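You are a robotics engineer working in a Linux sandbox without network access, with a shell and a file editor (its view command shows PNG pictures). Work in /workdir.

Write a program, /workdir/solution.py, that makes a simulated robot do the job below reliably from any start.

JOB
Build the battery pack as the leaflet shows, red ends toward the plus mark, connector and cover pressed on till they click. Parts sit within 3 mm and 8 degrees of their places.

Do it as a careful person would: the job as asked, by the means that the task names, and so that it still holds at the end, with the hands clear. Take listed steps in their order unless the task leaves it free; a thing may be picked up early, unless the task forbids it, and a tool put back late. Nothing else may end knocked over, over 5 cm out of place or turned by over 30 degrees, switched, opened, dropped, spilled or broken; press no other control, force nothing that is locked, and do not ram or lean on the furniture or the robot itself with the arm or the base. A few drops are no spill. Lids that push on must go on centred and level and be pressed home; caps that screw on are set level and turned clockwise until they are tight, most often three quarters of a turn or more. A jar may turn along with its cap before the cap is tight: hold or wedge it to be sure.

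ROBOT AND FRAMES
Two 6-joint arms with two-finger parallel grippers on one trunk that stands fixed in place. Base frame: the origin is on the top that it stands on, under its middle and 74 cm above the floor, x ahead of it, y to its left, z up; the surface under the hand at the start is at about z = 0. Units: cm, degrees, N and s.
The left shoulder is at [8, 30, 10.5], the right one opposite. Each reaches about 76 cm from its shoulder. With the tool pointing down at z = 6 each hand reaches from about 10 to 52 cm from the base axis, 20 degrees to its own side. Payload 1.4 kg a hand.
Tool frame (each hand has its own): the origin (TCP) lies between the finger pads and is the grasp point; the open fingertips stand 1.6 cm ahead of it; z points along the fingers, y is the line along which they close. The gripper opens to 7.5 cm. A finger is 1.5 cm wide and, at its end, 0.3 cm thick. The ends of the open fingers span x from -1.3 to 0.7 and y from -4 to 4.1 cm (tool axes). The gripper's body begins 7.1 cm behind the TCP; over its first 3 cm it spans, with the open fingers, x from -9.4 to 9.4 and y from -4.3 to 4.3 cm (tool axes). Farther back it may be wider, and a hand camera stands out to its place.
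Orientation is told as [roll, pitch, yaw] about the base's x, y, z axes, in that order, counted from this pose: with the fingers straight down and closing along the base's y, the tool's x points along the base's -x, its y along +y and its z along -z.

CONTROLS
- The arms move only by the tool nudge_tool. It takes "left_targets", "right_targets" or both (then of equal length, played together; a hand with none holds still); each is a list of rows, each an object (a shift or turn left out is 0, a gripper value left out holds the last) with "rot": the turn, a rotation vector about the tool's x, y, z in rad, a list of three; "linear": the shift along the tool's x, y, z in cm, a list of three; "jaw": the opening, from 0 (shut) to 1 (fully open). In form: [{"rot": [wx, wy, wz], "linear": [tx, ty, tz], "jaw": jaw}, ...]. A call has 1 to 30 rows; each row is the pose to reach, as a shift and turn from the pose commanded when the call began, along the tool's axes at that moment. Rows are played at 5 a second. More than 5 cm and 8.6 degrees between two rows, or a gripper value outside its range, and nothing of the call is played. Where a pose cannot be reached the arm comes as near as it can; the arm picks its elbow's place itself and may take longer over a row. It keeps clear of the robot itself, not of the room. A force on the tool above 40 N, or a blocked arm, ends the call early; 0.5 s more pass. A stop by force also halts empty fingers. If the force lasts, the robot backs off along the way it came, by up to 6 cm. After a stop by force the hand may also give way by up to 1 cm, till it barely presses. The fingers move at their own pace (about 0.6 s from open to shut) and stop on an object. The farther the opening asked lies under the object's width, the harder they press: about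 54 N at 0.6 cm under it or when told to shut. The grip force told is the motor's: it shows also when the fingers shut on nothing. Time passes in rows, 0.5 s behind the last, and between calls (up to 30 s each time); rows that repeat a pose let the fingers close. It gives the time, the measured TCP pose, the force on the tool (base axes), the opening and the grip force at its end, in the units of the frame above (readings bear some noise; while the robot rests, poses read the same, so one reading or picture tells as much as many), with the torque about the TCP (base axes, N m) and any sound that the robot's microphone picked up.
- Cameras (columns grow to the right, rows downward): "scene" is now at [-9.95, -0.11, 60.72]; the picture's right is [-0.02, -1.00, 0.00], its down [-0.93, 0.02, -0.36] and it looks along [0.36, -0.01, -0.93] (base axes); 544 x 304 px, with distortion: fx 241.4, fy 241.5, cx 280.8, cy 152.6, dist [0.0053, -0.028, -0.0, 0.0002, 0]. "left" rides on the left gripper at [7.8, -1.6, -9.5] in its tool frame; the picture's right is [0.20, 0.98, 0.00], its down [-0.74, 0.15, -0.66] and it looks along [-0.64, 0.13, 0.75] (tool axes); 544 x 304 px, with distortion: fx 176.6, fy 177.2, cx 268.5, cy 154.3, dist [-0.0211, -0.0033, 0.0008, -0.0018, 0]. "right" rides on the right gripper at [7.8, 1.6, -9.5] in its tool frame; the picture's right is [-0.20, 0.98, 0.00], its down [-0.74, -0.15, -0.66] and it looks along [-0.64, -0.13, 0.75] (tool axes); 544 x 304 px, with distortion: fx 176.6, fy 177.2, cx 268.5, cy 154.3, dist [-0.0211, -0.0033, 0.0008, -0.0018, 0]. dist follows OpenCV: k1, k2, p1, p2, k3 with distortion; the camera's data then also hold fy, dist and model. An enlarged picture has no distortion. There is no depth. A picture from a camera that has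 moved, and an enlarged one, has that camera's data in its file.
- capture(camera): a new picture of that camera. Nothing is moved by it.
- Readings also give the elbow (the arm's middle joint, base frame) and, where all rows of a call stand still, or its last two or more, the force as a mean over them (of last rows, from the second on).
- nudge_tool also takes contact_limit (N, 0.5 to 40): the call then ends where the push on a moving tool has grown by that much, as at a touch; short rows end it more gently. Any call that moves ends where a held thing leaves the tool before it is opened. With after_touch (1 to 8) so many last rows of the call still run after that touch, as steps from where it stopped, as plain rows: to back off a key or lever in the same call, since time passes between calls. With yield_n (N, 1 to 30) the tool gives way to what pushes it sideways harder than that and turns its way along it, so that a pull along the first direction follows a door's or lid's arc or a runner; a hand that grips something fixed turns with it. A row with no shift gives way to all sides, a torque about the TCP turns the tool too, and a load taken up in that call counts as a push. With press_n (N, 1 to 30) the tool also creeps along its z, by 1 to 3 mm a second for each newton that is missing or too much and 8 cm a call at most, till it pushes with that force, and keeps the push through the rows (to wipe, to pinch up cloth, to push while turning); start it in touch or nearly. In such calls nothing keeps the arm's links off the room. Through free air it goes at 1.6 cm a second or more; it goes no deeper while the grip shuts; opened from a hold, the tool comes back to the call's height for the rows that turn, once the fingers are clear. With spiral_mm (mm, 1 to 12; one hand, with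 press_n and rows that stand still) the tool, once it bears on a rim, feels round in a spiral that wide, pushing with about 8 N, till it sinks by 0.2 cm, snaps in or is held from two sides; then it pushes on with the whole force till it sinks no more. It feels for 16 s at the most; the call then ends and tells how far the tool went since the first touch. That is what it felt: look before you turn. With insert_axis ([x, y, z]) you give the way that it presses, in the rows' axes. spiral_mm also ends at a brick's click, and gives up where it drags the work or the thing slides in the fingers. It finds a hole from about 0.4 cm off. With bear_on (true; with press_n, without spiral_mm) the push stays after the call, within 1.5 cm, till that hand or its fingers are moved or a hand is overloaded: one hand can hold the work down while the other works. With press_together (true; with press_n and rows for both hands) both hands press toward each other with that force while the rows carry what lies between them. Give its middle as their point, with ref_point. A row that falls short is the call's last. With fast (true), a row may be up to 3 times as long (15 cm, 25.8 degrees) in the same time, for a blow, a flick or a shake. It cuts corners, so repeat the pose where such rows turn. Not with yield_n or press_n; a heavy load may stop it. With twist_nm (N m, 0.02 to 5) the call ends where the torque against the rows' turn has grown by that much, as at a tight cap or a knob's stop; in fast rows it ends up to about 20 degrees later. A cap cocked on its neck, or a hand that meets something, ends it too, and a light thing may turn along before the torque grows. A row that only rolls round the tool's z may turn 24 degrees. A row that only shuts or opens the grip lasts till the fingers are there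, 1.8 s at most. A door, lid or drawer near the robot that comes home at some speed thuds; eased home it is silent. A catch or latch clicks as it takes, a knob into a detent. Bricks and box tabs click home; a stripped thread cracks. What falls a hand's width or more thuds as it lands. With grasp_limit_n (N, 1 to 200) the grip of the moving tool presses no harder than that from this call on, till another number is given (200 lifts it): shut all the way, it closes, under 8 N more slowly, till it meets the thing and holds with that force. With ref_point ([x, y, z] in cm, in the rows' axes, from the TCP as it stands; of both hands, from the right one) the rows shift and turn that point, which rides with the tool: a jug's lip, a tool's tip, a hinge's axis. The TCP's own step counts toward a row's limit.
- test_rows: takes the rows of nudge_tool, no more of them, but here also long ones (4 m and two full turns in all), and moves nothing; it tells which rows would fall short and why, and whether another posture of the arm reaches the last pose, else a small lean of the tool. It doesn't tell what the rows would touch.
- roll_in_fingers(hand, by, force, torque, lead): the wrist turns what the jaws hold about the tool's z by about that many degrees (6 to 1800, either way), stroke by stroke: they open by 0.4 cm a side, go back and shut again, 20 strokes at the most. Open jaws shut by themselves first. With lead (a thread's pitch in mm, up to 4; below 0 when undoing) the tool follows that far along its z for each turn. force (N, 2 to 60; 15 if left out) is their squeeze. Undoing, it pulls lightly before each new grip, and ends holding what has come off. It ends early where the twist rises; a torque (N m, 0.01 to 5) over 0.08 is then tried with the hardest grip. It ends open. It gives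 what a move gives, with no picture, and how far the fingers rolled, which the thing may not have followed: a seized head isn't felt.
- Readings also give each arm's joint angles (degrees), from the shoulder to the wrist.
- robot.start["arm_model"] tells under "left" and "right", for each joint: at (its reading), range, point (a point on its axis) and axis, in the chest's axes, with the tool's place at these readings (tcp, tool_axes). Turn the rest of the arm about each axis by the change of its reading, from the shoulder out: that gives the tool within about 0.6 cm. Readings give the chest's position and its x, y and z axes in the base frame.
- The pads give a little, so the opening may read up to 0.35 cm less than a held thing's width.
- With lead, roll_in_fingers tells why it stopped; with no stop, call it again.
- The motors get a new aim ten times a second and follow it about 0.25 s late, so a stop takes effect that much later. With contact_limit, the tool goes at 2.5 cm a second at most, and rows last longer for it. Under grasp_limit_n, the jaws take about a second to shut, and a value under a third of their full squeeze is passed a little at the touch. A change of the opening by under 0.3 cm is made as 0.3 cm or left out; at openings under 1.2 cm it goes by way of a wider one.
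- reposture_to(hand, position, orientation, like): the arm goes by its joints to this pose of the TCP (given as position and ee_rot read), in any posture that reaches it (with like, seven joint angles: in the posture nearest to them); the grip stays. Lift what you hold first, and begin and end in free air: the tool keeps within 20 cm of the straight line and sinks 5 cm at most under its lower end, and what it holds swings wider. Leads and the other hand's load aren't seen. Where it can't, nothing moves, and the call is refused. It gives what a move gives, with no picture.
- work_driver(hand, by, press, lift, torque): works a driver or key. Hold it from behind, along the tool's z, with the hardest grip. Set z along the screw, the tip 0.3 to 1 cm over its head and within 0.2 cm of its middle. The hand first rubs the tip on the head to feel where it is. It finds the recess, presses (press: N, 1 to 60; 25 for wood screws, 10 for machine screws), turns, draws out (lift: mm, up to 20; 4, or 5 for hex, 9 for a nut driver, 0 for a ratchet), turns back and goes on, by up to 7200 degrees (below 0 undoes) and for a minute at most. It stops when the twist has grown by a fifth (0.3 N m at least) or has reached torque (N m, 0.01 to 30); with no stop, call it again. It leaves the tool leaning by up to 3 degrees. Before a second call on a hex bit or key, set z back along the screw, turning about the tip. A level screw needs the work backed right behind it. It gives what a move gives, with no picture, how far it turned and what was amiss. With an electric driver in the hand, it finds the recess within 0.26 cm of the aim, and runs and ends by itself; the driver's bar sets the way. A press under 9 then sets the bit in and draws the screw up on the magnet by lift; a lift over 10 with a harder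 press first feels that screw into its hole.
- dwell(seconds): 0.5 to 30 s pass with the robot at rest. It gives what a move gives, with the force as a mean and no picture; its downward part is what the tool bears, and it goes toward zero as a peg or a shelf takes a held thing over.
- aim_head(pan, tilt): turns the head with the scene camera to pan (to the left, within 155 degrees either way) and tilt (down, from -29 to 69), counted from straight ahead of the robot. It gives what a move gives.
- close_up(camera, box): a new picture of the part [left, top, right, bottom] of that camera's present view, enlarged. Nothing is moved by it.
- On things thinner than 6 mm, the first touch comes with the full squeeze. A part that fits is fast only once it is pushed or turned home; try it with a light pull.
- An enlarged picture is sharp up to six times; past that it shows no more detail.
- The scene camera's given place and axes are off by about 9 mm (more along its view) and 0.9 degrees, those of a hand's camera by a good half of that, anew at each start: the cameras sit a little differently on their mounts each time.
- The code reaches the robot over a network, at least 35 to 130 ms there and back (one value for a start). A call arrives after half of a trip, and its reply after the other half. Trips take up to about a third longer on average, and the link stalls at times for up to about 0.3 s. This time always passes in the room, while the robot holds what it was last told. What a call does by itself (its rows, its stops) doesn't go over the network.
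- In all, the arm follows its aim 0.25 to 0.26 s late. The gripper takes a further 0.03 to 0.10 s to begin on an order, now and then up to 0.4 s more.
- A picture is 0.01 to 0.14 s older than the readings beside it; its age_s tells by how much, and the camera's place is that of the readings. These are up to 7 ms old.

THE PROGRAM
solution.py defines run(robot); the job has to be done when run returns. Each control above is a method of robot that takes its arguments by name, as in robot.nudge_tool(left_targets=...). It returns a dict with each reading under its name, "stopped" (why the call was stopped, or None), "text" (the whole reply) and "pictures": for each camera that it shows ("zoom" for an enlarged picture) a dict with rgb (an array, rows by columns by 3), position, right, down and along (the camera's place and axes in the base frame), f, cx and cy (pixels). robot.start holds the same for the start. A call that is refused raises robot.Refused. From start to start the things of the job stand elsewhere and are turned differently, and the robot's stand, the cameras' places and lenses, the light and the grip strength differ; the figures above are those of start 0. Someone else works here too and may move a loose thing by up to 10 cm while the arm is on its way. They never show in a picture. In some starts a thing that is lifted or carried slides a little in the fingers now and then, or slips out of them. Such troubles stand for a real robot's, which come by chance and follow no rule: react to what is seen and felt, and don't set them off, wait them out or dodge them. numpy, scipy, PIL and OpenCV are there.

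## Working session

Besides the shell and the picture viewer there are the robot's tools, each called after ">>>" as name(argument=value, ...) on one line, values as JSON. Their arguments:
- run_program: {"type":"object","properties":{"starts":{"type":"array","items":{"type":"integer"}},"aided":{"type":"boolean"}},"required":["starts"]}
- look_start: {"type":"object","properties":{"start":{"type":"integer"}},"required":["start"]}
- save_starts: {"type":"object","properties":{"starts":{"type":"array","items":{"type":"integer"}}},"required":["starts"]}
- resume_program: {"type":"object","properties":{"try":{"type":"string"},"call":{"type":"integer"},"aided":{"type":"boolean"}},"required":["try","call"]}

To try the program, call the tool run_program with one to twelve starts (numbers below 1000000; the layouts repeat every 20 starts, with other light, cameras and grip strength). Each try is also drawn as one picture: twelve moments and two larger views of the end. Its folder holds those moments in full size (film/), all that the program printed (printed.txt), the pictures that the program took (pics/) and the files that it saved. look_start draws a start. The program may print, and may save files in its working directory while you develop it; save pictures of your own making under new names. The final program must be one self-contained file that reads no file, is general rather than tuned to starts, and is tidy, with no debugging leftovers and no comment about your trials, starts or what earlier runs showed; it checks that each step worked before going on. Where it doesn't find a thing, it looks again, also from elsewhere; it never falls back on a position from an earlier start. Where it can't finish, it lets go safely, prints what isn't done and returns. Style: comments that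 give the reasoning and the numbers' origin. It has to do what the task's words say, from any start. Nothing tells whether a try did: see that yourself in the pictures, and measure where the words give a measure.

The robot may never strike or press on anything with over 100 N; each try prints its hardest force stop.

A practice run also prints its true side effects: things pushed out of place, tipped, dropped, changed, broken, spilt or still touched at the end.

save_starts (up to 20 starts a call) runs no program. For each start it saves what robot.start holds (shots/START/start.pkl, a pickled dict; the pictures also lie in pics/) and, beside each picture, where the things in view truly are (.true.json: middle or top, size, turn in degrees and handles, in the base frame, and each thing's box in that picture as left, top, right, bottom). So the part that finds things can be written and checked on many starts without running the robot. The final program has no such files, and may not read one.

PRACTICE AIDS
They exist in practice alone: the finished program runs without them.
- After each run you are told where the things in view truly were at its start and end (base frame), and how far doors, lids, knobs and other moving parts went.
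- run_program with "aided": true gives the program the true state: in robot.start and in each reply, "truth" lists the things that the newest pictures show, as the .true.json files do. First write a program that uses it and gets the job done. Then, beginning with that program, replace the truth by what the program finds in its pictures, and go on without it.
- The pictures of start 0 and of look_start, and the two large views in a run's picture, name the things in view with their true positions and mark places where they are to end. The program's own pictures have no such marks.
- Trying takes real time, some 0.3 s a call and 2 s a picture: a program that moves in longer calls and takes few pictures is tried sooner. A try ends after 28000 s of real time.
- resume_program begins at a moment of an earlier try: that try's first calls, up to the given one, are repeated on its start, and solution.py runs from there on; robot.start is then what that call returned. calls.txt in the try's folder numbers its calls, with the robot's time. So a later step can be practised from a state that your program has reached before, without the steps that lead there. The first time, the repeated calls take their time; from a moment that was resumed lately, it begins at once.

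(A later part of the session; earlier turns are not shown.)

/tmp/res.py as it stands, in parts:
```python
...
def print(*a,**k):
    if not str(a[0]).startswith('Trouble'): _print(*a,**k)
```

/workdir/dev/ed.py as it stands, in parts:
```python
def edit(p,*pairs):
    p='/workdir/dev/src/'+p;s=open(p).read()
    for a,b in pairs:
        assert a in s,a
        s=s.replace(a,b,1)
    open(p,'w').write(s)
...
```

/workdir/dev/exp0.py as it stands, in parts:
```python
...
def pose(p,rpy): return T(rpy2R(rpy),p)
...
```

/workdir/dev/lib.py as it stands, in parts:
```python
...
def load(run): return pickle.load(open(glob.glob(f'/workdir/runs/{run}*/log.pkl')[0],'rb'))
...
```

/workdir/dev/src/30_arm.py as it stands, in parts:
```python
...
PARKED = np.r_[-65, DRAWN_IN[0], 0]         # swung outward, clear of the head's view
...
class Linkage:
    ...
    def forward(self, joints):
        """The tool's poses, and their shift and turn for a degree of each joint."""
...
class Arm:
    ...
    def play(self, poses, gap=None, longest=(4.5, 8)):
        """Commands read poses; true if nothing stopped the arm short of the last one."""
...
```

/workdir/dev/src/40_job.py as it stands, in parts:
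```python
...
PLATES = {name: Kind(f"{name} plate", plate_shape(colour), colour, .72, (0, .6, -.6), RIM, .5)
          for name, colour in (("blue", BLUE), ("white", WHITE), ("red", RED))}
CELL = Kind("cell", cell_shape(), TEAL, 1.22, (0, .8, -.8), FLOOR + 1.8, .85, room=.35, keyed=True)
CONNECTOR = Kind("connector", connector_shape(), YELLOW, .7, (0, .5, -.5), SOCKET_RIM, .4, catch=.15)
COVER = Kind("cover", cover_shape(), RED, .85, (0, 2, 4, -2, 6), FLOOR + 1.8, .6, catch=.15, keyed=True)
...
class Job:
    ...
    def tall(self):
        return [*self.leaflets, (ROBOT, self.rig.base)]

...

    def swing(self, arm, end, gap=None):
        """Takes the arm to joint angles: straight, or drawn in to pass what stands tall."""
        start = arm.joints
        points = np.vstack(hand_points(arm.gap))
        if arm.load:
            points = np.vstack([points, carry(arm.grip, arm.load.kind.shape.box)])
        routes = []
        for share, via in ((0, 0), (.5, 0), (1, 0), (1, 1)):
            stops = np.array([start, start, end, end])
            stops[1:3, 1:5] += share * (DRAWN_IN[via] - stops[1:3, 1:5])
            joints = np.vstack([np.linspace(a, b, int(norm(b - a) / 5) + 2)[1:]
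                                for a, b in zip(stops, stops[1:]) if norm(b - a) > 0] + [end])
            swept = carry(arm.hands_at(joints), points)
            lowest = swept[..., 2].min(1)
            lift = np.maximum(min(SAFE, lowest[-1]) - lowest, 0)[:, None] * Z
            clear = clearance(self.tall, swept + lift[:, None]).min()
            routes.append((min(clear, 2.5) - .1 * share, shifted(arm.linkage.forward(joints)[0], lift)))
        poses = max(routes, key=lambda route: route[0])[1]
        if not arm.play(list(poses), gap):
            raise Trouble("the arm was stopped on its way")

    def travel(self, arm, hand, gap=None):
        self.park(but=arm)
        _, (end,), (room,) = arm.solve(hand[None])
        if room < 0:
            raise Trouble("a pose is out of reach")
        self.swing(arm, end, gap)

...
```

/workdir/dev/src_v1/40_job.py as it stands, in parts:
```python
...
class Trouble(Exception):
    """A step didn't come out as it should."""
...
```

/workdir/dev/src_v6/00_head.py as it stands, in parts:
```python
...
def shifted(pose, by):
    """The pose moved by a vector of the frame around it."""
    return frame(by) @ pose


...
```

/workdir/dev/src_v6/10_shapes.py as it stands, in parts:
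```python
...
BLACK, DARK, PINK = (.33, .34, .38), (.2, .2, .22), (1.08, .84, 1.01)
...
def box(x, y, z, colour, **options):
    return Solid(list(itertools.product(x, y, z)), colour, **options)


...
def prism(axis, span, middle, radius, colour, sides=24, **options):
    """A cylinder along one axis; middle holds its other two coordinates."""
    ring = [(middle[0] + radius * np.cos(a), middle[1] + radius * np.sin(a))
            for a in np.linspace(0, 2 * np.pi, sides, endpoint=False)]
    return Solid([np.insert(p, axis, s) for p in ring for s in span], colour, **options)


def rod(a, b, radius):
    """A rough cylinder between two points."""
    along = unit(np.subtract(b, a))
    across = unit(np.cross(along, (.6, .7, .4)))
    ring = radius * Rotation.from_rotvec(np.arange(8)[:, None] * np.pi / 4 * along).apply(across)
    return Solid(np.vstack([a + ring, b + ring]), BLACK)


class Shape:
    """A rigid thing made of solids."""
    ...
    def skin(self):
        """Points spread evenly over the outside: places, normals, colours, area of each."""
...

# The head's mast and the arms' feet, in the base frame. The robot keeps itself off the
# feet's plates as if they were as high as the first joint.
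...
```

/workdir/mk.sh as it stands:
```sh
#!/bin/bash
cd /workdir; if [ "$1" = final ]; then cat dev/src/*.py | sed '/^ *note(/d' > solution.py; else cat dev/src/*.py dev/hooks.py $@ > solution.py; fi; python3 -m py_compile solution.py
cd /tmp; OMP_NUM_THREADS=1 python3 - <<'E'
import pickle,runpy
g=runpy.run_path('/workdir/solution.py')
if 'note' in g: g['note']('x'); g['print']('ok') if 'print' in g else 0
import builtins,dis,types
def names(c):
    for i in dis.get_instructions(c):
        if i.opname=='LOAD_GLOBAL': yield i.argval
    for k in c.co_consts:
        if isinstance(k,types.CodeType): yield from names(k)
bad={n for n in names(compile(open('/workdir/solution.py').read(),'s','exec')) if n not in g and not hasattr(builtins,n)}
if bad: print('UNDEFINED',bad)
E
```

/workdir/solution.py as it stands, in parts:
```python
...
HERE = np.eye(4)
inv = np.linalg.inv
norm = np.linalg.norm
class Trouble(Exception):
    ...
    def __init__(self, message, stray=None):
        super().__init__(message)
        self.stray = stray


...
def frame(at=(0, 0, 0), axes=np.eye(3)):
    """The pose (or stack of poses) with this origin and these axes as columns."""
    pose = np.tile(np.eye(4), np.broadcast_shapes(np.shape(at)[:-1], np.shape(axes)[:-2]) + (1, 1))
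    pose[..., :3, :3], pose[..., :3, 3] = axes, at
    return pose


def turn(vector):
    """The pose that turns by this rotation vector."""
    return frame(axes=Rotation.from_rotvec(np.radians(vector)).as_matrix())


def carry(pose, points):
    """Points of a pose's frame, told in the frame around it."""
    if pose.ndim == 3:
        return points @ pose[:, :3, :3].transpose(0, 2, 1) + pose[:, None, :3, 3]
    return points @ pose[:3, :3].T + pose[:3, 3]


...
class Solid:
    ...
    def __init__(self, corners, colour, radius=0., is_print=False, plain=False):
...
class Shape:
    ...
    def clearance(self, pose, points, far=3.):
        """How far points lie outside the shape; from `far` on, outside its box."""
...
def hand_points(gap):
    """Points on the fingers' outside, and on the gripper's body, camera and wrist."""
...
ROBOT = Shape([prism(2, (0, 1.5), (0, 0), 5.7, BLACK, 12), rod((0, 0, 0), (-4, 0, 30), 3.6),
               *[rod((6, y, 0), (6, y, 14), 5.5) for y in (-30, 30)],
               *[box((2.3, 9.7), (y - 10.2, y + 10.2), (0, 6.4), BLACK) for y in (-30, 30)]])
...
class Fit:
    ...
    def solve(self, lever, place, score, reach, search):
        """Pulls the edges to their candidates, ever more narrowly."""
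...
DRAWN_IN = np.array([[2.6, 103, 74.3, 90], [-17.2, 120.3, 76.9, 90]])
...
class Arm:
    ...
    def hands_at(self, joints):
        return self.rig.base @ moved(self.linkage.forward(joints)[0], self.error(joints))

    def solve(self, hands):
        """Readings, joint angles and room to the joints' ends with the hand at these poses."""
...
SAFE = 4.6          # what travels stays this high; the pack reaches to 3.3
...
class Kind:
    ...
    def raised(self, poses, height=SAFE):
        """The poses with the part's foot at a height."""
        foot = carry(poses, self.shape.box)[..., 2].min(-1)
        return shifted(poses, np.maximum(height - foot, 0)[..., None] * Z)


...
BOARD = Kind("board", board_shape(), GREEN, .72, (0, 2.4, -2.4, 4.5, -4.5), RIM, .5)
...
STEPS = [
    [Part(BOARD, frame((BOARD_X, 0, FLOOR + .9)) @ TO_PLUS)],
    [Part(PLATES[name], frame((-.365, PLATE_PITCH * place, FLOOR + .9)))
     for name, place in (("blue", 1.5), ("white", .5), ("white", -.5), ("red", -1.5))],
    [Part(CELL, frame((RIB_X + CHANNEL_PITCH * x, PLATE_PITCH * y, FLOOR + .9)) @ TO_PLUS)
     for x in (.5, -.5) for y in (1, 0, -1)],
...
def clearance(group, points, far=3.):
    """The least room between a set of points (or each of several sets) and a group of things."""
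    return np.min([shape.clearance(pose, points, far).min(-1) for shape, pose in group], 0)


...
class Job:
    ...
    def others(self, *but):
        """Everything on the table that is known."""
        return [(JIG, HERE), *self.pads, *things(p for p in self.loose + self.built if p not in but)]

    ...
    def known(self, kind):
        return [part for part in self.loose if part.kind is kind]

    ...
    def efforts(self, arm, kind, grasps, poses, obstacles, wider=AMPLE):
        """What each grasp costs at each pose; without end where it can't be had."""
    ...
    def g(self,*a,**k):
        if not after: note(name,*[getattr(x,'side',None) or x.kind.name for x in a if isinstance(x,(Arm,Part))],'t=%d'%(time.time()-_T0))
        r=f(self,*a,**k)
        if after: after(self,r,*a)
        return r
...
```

```bash
cd /workdir; cat > /tmp/a.py <<'E'
import pickle,runpy,numpy as np,os
os.chdir('/tmp');g=runpy.run_path('/workdir/solution.py');globals().update(g)
C=pickle.load(open('/workdir/runs/052_start3000/calls.pkl','rb'))
def read(r,s='right'):
    return frame(r[s+'_position'],Rotation.from_euler('xyz',r[s+'_ee_rot'],degrees=True).as_matrix()@np.diag([-1,1,-1]))
p0=read(C[73][2]);grip=C[73][2]['est'][0][2]
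for t in C[74][1]['right_targets'][::2]:
    p=p0@frame(t['linear'])@turn(np.degrees(t['rot']))
    ends=carry(p@grip,np.array([[-6,0,0],[6,0,0.]]))
    print(p[:3,3],ends.ravel(),norm(ends[:,:2]-(6,-30),axis=1),ROBOT.clearance(HERE,carry(p@grip,BOARD.shape.box)).min().round(1),ROBOT.clearance(HERE,carry(p,np.vstack(hand_points(.4)))).min().round(1))
E
OMP_NUM_THREADS=1 python3 /tmp/a.py; awk -F'[][]' '$2>=72 && $2<=92' runs/052_start3000/notes.txt | cut -c1-160
```

```text
[  1.46 -12.36   8.26] [  1.87 -10.33   6.25  -0.54 -22.07   6.76] [20.1  10.28] 2.6 1.5
[  1.03 -13.62   9.55] [  1.39 -11.79   7.36  -0.92 -23.44   9.02] [18.79  9.53] 3.0 1.7
[  0.61 -14.89  11.03] [  0.91 -13.27   8.66  -1.31 -24.73  11.46] [17.48  9.01] 3.2 2.1
[  1.48 -15.3   11.83] [  1.74 -13.79   9.39  -0.32 -25.13  12.74] [16.76  7.98] 2.2 2.1
[  3.68 -15.02  11.83] [  3.91 -13.5    9.38   2.1  -24.88  12.74] [16.63  6.44] 0.9 3.1
[  5.89 -14.96  11.83] [  6.09 -13.44   9.38   4.53 -24.86  12.74] [16.56  5.34] -0.2 4.3
[  8.11 -15.14  11.83] [  8.27 -13.62   9.39   6.96 -25.06  12.74] [16.54  5.03] -0.4 3.6
[ 10.29 -15.55  11.83] [ 10.42 -14.02   9.39   9.37 -25.49  12.75] [16.58  5.63] -0.0 3.2
[ 12.42 -16.17  11.84] [ 12.51 -14.65   9.39  11.71 -26.14  12.75] [16.68  6.9 ] 1.4 3.0
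[ 14.47 -17.02  11.84] [ 14.53 -15.49   9.4   13.98 -27.    12.75] [16.83  8.53] 3.1 3.4
[ 16.41 -18.07  11.85] [ 16.44 -16.54   9.4   16.14 -28.05  12.76] [17.04 10.33] 4.4 3.2
[ 18.3  -17.03  12.06] [ 18.31 -15.45   9.65  18.14 -27.04  12.78] [19.06 12.5 ] 6.4 3.1
[ 20.25 -13.71  12.25] [ 20.27 -12.04   9.9   20.1  -23.74  12.58] [22.94 15.43] 8.4 3.3
[ 22.24 -10.35  12.11] [ 22.26  -8.59   9.82  22.1  -20.38  12.05] [26.88 18.75] 10.4 3.7
[24.22 -6.99 11.63] [ 24.24  -5.14   9.42  24.1  -17.01  11.19] [30.83 22.28] 12.4 5.7
[72]    gap 0 -> 0.38 53.9
[73]    load q0.65 [ 0.    0.01 -0.   -0.01  0.01  0.13] 
[74] place right board t=188
[75]    ! nudge_tool the right upper arm leant on something, up to 11 N
[77]    fit91 fitted jig q0.83 n1040 [-0.04  0.22 -0.02 -0.01  0.18 -0.06  0.  ]
[77]    load q0.53 [-0.17  0.01 -0.    0.02 -0.01 -0.08] 
[77]    miss [0.05 0.52 2.22]
[80]    fit95 fitted jig q0.77 n1106 [-0.14  0.03  0.01  0.07  0.    0.13  0.01]
[80]    load q0.44 [-0.01 -0.    0.    0.    0.   -0.  ] 
[80]    miss [0.2  0.06 0.04]
[86] left [ 0.01 -0.05  0.24  0.3  -0.61 -0.08] 0 0
[87]    gap 1.25 -> 1.26 0.0
[90]    fit99 fitted jig q0.81 n1167 [-0.04  0.06 -0.01  0.14 -0.51 -0.17  0.01]
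[90]    fit101 looks_seated board q0.81 n162 [ 0.   -0.   -0.01 -0.03 -0.05 -0.01  0.01]
[90] seated board [-0.   -0.   -0.01 -0.05  0.03 -0.01] 0.81
[90] plan right blue plate [-12.27 -16.95   1.4 ] grasp [-0.07  0.    1.88] [-0.14  0.   -0.99] seat [-0.36 10.65  2.1 ]
[90] pick right blue plate t=209
[92]    identify blue plate [(0.53, -12.5, -17.0)]
[92]    sighted [0.9, 0.91] [-0.24 -0.07 -0.   -0.02  0.19 -0.08]
```

```bash
cd /workdir; cat > dev/routes.py <<'E'
import pickle,runpy,numpy as np,os,sys
os.chdir('/tmp');g=runpy.run_path('/workdir/solution.py');globals().update(g)
G=g['Job'].__init__.__globals__
def job_at(run,n=0):
    S=pickle.load(open('/workdir/runs/%s/states.pkl'%run,'rb'));keys=sorted(k for k in S if k!='start')
    G['_RESUME']=(run,keys[n])
    class R: Refused=KeyError
    return Job(R())
def clear(job,arm,start,end,points,share,via,wrist=None):
    stops=np.array([start,start,end,end]);stops[1:3,1:5]+=share*(via-stops[1:3,1:5])
    if wrist is not None: stops[1:3,5]=wrist
    joints=np.vstack([np.linspace(a,b,int(norm(b-a)/5)+2)[1:] for a,b in zip(stops,stops[1:]) if norm(b-a)>0]+[end])
    swept=carry(arm.hands_at(joints),points);lowest=swept[...,2].min(1)
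    lift=np.maximum(min(SAFE,lowest[-1])-lowest,0)[:,None]*Z
    return clearance(job.tall,swept+lift[:,None]).min()
if __name__=='__main__':
  for run in sys.argv[1:]:
    job=job_at(run);part=job.known(BOARD)[0];seat=STEPS[0][0];print(run)
    for arm in job.rig.arms:
        t=job.efforts(arm,BOARD,BOARD.grasps,part.pose[None],job.others(part))[0]+BOARD.costs
        s=job.efforts(arm,BOARD,BOARD.grasps,seat.pose@BOARD.turns,[])
        tot=t+s
        for i in np.argsort(tot.ravel())[:10]:
            k,gi=np.unravel_index(i,tot.shape)
            if tot[k,gi]>25: break
            gr=BOARD.grasps[gi];a,b=arm.solve(np.array([BOARD.raised(part.pose)@gr,BOARD.raised(seat.pose@BOARD.turns[k])@gr]))[1]
            pts=np.vstack([*hand_points(.4),carry(inv(gr),BOARD.shape.box)])
            near=max(a,b,key=lambda j:j[2])[1:5]
            old=max(clear(job,arm,a,b,pts,s_,DRAWN_IN[v]) for s_,v in((0,0),(.5,0),(1,0),(1,1)))
            print('  ',arm.side,round(tot[k,gi],1),gr[:3,3],'ends %.1f'%min(clear(job,arm,j,j,pts,0,near) for j in(a,b)),'old %.1f'%old,'near %.1f'%clear(job,arm,a,b,pts,1,near),'mid %.1f'%clear(job,arm,a,b,pts,1,DRAWN_IN.mean(0)),
              'wrist held %.1f %.1f'%(clear(job,arm,a,b,pts,1,near,a[5]),clear(job,arm,a,b,pts,1,DRAWN_IN[1],a[5])))
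E
OMP_NUM_THREADS=1 python3 dev/routes.py 052_start3000 051_start2019
```

```text
(no output)
```

```bash
cd /workdir; sed -i "s/g=runpy.run_path('\/workdir\/solution.py');globals().update(g)/g=runpy.run_path('\/workdir\/solution.py');globals().update({k:v for k,v in g.items() if k[:2]!='__'})/" dev/routes.py; OMP_NUM_THREADS=1 python3 dev/routes.py 052_start3000 051_start2019
```

```text
052_start3000
   left 11.0 [-0.73  0.    1.79] ends -0.7 old -0.9 near -2.8 mid -2.9 wrist held -2.8 -3.1
   left 13.9 [-0.52  0.    1.8 ] ends 0.6 old -1.2 near -2.4 mid -3.0 wrist held -2.4 -3.0
   left 14.3 [ 1.45 -0.    1.74] ends 0.1 old -0.8 near -2.8 mid -2.9 wrist held -2.8 -3.3
   left 15.8 [ 1.26 -0.    1.65] ends -0.8 old -0.7 near -3.0 mid -2.8 wrist held -3.0 -3.0
   left 16.1 [-2.92  0.    1.8 ] ends -1.2 old -1.0 near -2.2 mid -3.1 wrist held -2.2 -3.0
   left 16.5 [ 1.67 -0.    1.79] ends 1.3 old -1.0 near -3.1 mid -3.0 wrist held -3.1 -3.2
   left 22.1 [ 3.36 -0.    1.65] ends 0.9 old -0.7 near -3.0 mid -3.2 wrist held -3.0 -2.9
   right 10.3 [-3.77  0.    1.79] ends 1.1 old -0.1 near -1.6 mid -2.5 wrist held 0.2 1.2
   right 12.7 [-1.88  0.    1.8 ] ends 1.5 old 1.4 near -1.7 mid -2.6 wrist held 0.1 1.4
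   right 13.5 [-2.1   0.    1.78] ends 0.0 old 0.4 near -1.7 mid -1.9 wrist held 0.1 0.4
   right 18.4 [-3.98  0.    1.8 ] ends -0.2 old -0.3 near -1.7 mid -2.2 wrist held 0.2 0.3
   right 18.8 [0.3  0.   1.78] ends 0.9 old 1.4 near -1.5 mid -2.6 wrist held 0.1 1.4
051_start2019
   left 3.2 [0.73 0.   1.79] ends 1.9 old 0.7 near 0.4 mid -2.7 wrist held 2.2 -2.8
   left 3.2 [2.92 0.   1.8 ] ends 1.9 old 0.1 near -0.2 mid -3.0 wrist held 2.2 -2.8
   left 3.6 [5.02 0.   1.8 ] ends 1.9 old -0.9 near -1.2 mid -3.2 wrist held 1.8 -3.1
   left 4.2 [0.52 0.   1.8 ] ends 1.9 old 1.4 near 1.2 mid -3.0 wrist held 2.2 -3.3
   left 4.2 [3.13 0.   1.79] ends 1.9 old -0.6 near -1.0 mid -3.2 wrist held 1.9 -3.2
   left 4.4 [-1.67  0.    1.79] ends 1.9 old 1.6 near 1.9 mid -2.9 wrist held 2.2 -2.8
   left 5.8 [0.95 0.   1.74] ends 1.9 old -0.2 near -0.5 mid -3.3 wrist held 2.1 -2.9
   left 6.4 [-1.45  0.    1.74] ends 1.9 old 1.2 near 0.8 mid -2.8 wrist held 2.2 -2.8
   left 7.9 [-3.55  0.    1.74] ends 1.8 old 1.7 near 2.0 mid -2.8 wrist held 2.0 -2.7
   left 9.8 [-3.36  0.    1.65] ends 1.9 old 1.6 near 1.7 mid -3.1 wrist held 2.1 -2.9
   right 3.6 [-2.7   0.    1.78] ends 1.9 old 1.8 near 1.6 mid -0.4 wrist held 1.4 1.8
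   right 3.8 [-0.52  0.    1.8 ] ends 1.9 old 1.5 near 1.7 mid -0.4 wrist held 1.4 1.3
   right 5.0 [-4.57  0.    1.88] ends 1.9 old 2.3 near 1.6 mid -0.3 wrist held 1.4 2.3
   right 5.4 [-2.92  0.    1.8 ] ends 1.9 old 2.4 near 1.6 mid -0.1 wrist held 1.4 1.9
   right 6.9 [-4.8   0.    1.78] ends 1.8 old 2.3 near 1.6 mid -0.2 wrist held 1.5 2.3
   right 8.3 [ 1.67 -0.    1.79] ends 1.9 old 0.9 near 1.8 mid -0.4 wrist held 1.4 0.9
   right 8.9 [-5.02  0.    1.8 ] ends 1.7 old 2.6 near 1.3 mid 1.3 wrist held 1.3 2.2
   right 9.1 [-0.73  0.    1.79] ends 1.9 old 2.4 near 1.7 mid -0.1 wrist held 1.4 1.2
   right 9.3 [ 3.77 -0.    1.79] ends 1.9 old 0.6 near 1.2 mid -0.3 wrist held 1.2 0.6
   right 10.3 [-3.13  0.    1.79] ends 1.9 old 2.8 near 1.5 mid 1.5 wrist held 1.5 1.9
```

```bash
cd /workdir; python3 - <<'E'
exec(open('/workdir/dev/ed.py').read())
s=open('/workdir/dev/src/40_job.py').read()
a=s.index("    def swing(self, arm, end, gap=None):");b=s.index("    def travel(self, arm, hand, gap=None):")
s=s[:a]+'''    def routes(self, arm, start, end):
        """Ways between joint angles, the plainest first: straight or drawn in, and with the
        wrist turned on the way, afterwards or beforehand."""
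        shorter = max(start, end, key=lambda joints: joints[2])[1:5]
        for wrist, (share, via) in itertools.product(
                ((start[5], end[5]), start[5], end[5]),
                ((0, shorter), (.5, DRAWN_IN[0]), (1, DRAWN_IN[0]), (1, DRAWN_IN[1]), (1, shorter))):
            stops = np.array([start, start, end, end])
            stops[1:3, 1:5] += share * (via - stops[1:3, 1:5])
            stops[1:3, 5] = wrist
            yield np.vstack([np.linspace(a, b, int(norm(b - a) / 5) + 2)[1:]
                             for a, b in zip(stops, stops[1:]) if norm(b - a) > 0] + [end])

    def swing(self, arm, end, gap=None):
        """Takes the arm to joint angles, by the way that keeps best off what stands tall."""
        points = np.vstack(hand_points(arm.gap))
        if arm.load:
            points = np.vstack([points, carry(arm.grip, arm.load.kind.shape.box)])
        least = np.inf
        for joints in self.routes(arm.joints, end):
            swept = carry(arm.hands_at(joints), points)
            lowest = swept[..., 2].min(1)
            lift = np.maximum(min(SAFE, lowest[-1]) - lowest, 0)[:, None] * Z
            # 2.5 cm of room are enough; one close pass counts for more than many fair ones.
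            risk = np.sum(np.maximum(2.5 - clearance(self.tall, swept + lift[:, None]), 0) ** 4)
            if risk < .7 * least - .1:
                least, poses = risk, shifted(arm.linkage.forward(joints)[0], lift)
            if least < .1:
                break
        if not arm.play(list(poses), gap):
            raise Trouble("the arm was stopped on its way")

'''+s[b:]
s=s.replace("def routes(self, arm, start, end):","@staticmethod\n    def routes(start, end):")
open('/workdir/dev/src/40_job.py','w').write(s)
E
./mk.sh; cat > /tmp/b.py <<'E'
import sys,time;sys.path.insert(0,'/workdir/dev')
from routes import *
REAL=Shape(ROBOT.solids[:4])
for run in sys.argv[1:]:
    job=job_at(run);part=job.known(BOARD)[0];seat=STEPS[0][0];print(run)
    for arm in job.rig.arms:
        t=job.efforts(arm,BOARD,BOARD.grasps,part.pose[None],job.others(part))[0]+BOARD.costs
        tot=t+job.efforts(arm,BOARD,BOARD.grasps,seat.pose@BOARD.turns,[])
        for i in np.argsort(tot.ravel())[:7]:
            k,gi=np.unravel_index(i,tot.shape)
            if tot[k,gi]>25: break
            gr=BOARD.grasps[gi];a,b=arm.solve(np.array([BOARD.raised(part.pose)@gr,BOARD.raised(seat.pose@BOARD.turns[k])@gr]))[1]
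            out=[]
            for s,e,load in((PARKED,a,0),(a,b,1)):
                pts=np.vstack([*hand_points(.4 if load else 7.2),carry(inv(gr),BOARD.shape.box)[:8*load]]);R=[]
                t0=time.time()
                for j in job.routes(s,e):
                    sw=carry(arm.hands_at(j),pts);lo=sw[...,2].min(1);sw=sw+(np.maximum(min(SAFE,lo[-1])-lo,0)[:,None]*Z)[:,None]
                    c=clearance(job.tall,sw);n=len(pts)-8*load
                    R.append((c.min(),np.sum(np.maximum(2.5-c,0)**4),clearance(job.tall,sw[:,:n]).min(),clearance([(REAL,job.rig.base)],sw[:,-8:]).min()))
                o=max(range(4),key=lambda i:min(R[i][0],2.5)-.1*(0,.5,1,1)[i]);least=np.inf
                for i,r in enumerate(R):
                    if r[1]<.7*least-.1: least,n=r[1],i
                    if least<.1: break
                out.append('old r%d hand %.1f%s new r%d hand %.1f%s'%(o,R[o][2],' load %.1f'%R[o][3]*load,n,R[n][2],' load %.1f'%R[n][3]*load))
            print('  ',arm.side,round(tot[k,gi],1),' | '.join(out),'%.2fs'%(time.time()-t0))
E
OMP_NUM_THREADS=1 python3 /tmp/b.py 052_start3000 051_start2019
```

```text
052_start3000
   left 11.0 old r0 hand -0.7 new r0 hand -0.7 | old r0 hand 0.9 load 3.2 new r0 hand 0.9 load 3.2 0.11s
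   left 13.9 old r0 hand 0.6 new r0 hand 0.6 | old r0 hand 1.4 load 3.4 new r11 hand -0.2 load 3.1 0.10s
   left 14.3 old r0 hand 0.1 new r0 hand 0.1 | old r0 hand 1.1 load 3.2 new r0 hand 1.1 load 3.2 0.09s
   left 15.8 old r0 hand -0.8 new r0 hand -0.8 | old r0 hand 0.7 load 3.0 new r0 hand 0.7 load 3.0 0.08s
   left 16.1 old r0 hand -1.2 new r0 hand -1.2 | old r0 hand 0.7 load 3.8 new r10 hand -0.2 load 3.1 0.09s
   left 16.5 old r0 hand 0.3 new r0 hand 0.3 | old r0 hand 1.1 load 3.8 new r14 hand -0.3 load 3.1 0.09s
   left 22.1 old r0 hand -0.6 new r0 hand -0.6 | old r0 hand -0.1 load 3.2 new r5 hand -0.1 load 3.1 0.08s
   right 10.3 old r0 hand 1.1 new r0 hand 1.1 | old r3 hand 1.2 load -0.1 new r8 hand 1.2 load 3.1 0.10s
   right 12.7 old r0 hand 1.5 new r0 hand 1.5 | old r3 hand 1.4 load 1.6 new r3 hand 1.4 load 1.6 0.09s
   right 13.5 old r0 hand 0.0 new r0 hand 0.0 | old r3 hand 0.4 load 1.8 new r3 hand 0.4 load 1.8 0.09s
   right 18.4 old r0 hand -0.2 new r0 hand -0.2 | old r3 hand 0.3 load -0.3 new r8 hand 0.3 load 3.0 0.09s
   right 18.8 old r0 hand 0.9 new r0 hand 0.9 | old r3 hand 1.4 load 3.2 new r3 hand 1.4 load 3.2 0.12s
051_start2019
   left 3.2 old r0 hand 1.2 new r0 hand 1.2 | old r0 hand 0.7 load 3.0 new r9 hand 2.4 load 3.5 0.11s
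   left 3.2 old r0 hand 1.0 new r10 hand 1.5 | old r0 hand 0.1 load 3.3 new r9 hand 2.2 load 3.5 0.13s
   left 3.6 old r0 hand 0.4 new r10 hand 1.1 | old r0 hand -0.9 load 3.2 new r5 hand 2.3 load 4.0 0.13s
   left 4.2 old r0 hand 1.1 new r0 hand 1.1 | old r0 hand 1.5 load 3.4 new r9 hand 2.5 load 3.5 0.13s
   left 4.2 old r0 hand 0.5 new r10 hand 1.2 | old r0 hand -0.6 load 3.2 new r5 hand 2.3 load 3.5 0.12s
   left 4.4 old r0 hand 0.3 new r0 hand 0.3 | old r0 hand 2.1 load 3.1 new r9 hand 2.5 load 3.5 0.14s
   left 5.8 old r0 hand 0.6 new r10 hand 1.3 | old r0 hand -0.2 load 3.0 new r9 hand 2.1 load 3.0 0.14s
   right 3.6 old r0 hand 0.3 new r0 hand 0.3 | old r3 hand 2.2 load 3.3 new r13 hand 2.8 load 3.3 0.10s
   right 3.8 old r0 hand 1.4 new r0 hand 1.4 | old r0 hand 1.5 load 2.2 new r14 hand 3.0 load 3.1 0.09s
   right 5.0 old r0 hand -0.6 new r3 hand -0.6 | old r3 hand 2.4 load 3.1 new r3 hand 2.4 load 3.1 0.10s
   right 5.4 old r0 hand 0.3 new r0 hand 0.3 | old r0 hand 3.0 load 2.4 new r0 hand 3.0 load 2.4 0.10s
   right 6.9 old r0 hand -0.7 new r3 hand -0.7 | old r0 hand 2.8 load 2.3 new r0 hand 2.8 load 2.3 0.09s
   right 8.3 old r0 hand 2.4 new r0 hand 2.4 | old r0 hand 0.8 load 2.3 new r14 hand 2.8 load 3.1 0.09s
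   right 8.9 old r0 hand -0.7 new r1 hand -0.7 | old r0 hand 2.6 load 2.8 new r0 hand 2.6 load 2.8 0.08s
```

```bash
cd /workdir; python3 - <<'E'
exec(open('/workdir/dev/ed.py').read())
s=open('/workdir/dev/src/10_shapes.py').read()
a=s.index("# The head's mast and the arms' feet")
s=s[:a]+'''# The head's mast and the arms' feet, in the base frame. The robot keeps its hands off the
# feet's flat plates, too, as if they were as high as the first joint.
POSTS = Shape([prism(2, (0, 1.5), (0, 0), 5.7, BLACK, 12), rod((0, 0, 0), (-4, 0, 30), 3.6),
               *[rod((6, y, 0), (6, y, 14), 5.5) for y in (-30, 30)]])
ROBOT = Shape(POSTS.solids + [box((2.3, 9.7), (y - 10.2, y + 10.2), (0, 6.4), BLACK) for y in (-30, 30)])
'''
open('/workdir/dev/src/10_shapes.py','w').write(s)
s=open('/workdir/dev/src/40_job.py').read()
a=s.index("    def swing(self, arm, end, gap=None):");b=s.index("    def travel(self, arm, hand, gap=None):")
s=s[:a]+'''    def swing(self, arm, end, gap=None):
        """Takes the arm to joint angles, by the way that keeps best off what stands tall."""
        bodies = [(np.vstack(hand_points(arm.gap)), self.tall)]
        if arm.load:
            bodies.append((carry(arm.grip, arm.load.kind.shape.skin[0][::9]),
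                           [*self.leaflets, (POSTS, self.rig.base)]))
        least = np.inf
        for joints in self.routes(arm.joints, end):
            hands = arm.hands_at(joints)
            lowest = np.min([carry(hands, points)[..., 2].min(1) for points, _ in bodies], 0)
            lift = np.maximum(min(SAFE, lowest[-1]) - lowest, 0)[:, None] * Z
            clear = [clearance(group, carry(shifted(hands, lift), points)) for points, group in bodies]
            # 2.5 cm of room are enough; one close pass counts for more than many fair ones.
            risk = np.sum(np.maximum(2.5 - np.array(clear), 0) ** 4)
            if risk < .7 * least - .1:
                least, poses = risk, shifted(arm.linkage.forward(joints)[0], lift)
            if least < .1:
                break
        if not arm.play(list(poses), gap):
            raise Trouble("the arm was stopped on its way")

'''+s[b:]
open('/workdir/dev/src/40_job.py','w').write(s)
E
./mk.sh; cd /tmp; OMP_NUM_THREADS=1 python3 - <<'E'
import sys;sys.path.insert(0,'/workdir/dev')
from routes import *
for k in (BOARD,CELL,CONNECTOR,COVER,PLATES['red']):
    p=k.shape.skin[0][::9];print(k.name,len(p),p.min(0)-k.shape.low,k.shape.high-p.max(0))
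E
```

```text
board 86 [0.13 0.   0.  ] [0. 0. 0.]
cell 83 [0. 0. 0.] [0.   0.01 0.01]
connector 96 [0. 0. 0.] [ 0.    0.   -0.01]
cover 74 [0. 0. 0.] [ 0.    0.   -0.01]
red plate 72 [0. 0. 0.] [0. 0. 0.]
```

```bash
cd /workdir; python3 - <<'E'
exec(open('/workdir/dev/ed.py').read())
edit('40_job.py',("""            bodies.append((carry(arm.grip, arm.load.kind.shape.skin[0][::9]),
                           [*self.leaflets, (POSTS, self.rig.base)]))
""","""            edges = np.vstack(np.linspace(*np.split(arm.load.kind.shape.box, 2), 9))
            bodies.append((carry(arm.grip, edges), [*self.leaflets, (POSTS, self.rig.base)]))
"""))
edit('10_shapes.py',("""ROBOT = Shape(POSTS.solids + [box((2.3, 9.7), (y - 10.2, y + 10.2), (0, 6.4), BLACK) for y in (-30, 30)])
""","""ROBOT = Shape([*POSTS.solids,
               *[box((2.3, 9.7), (y - 10.2, y + 10.2), (0, 6.4), BLACK) for y in (-30, 30)]])
"""))
E
./mk.sh
```

```text
(no output)
```

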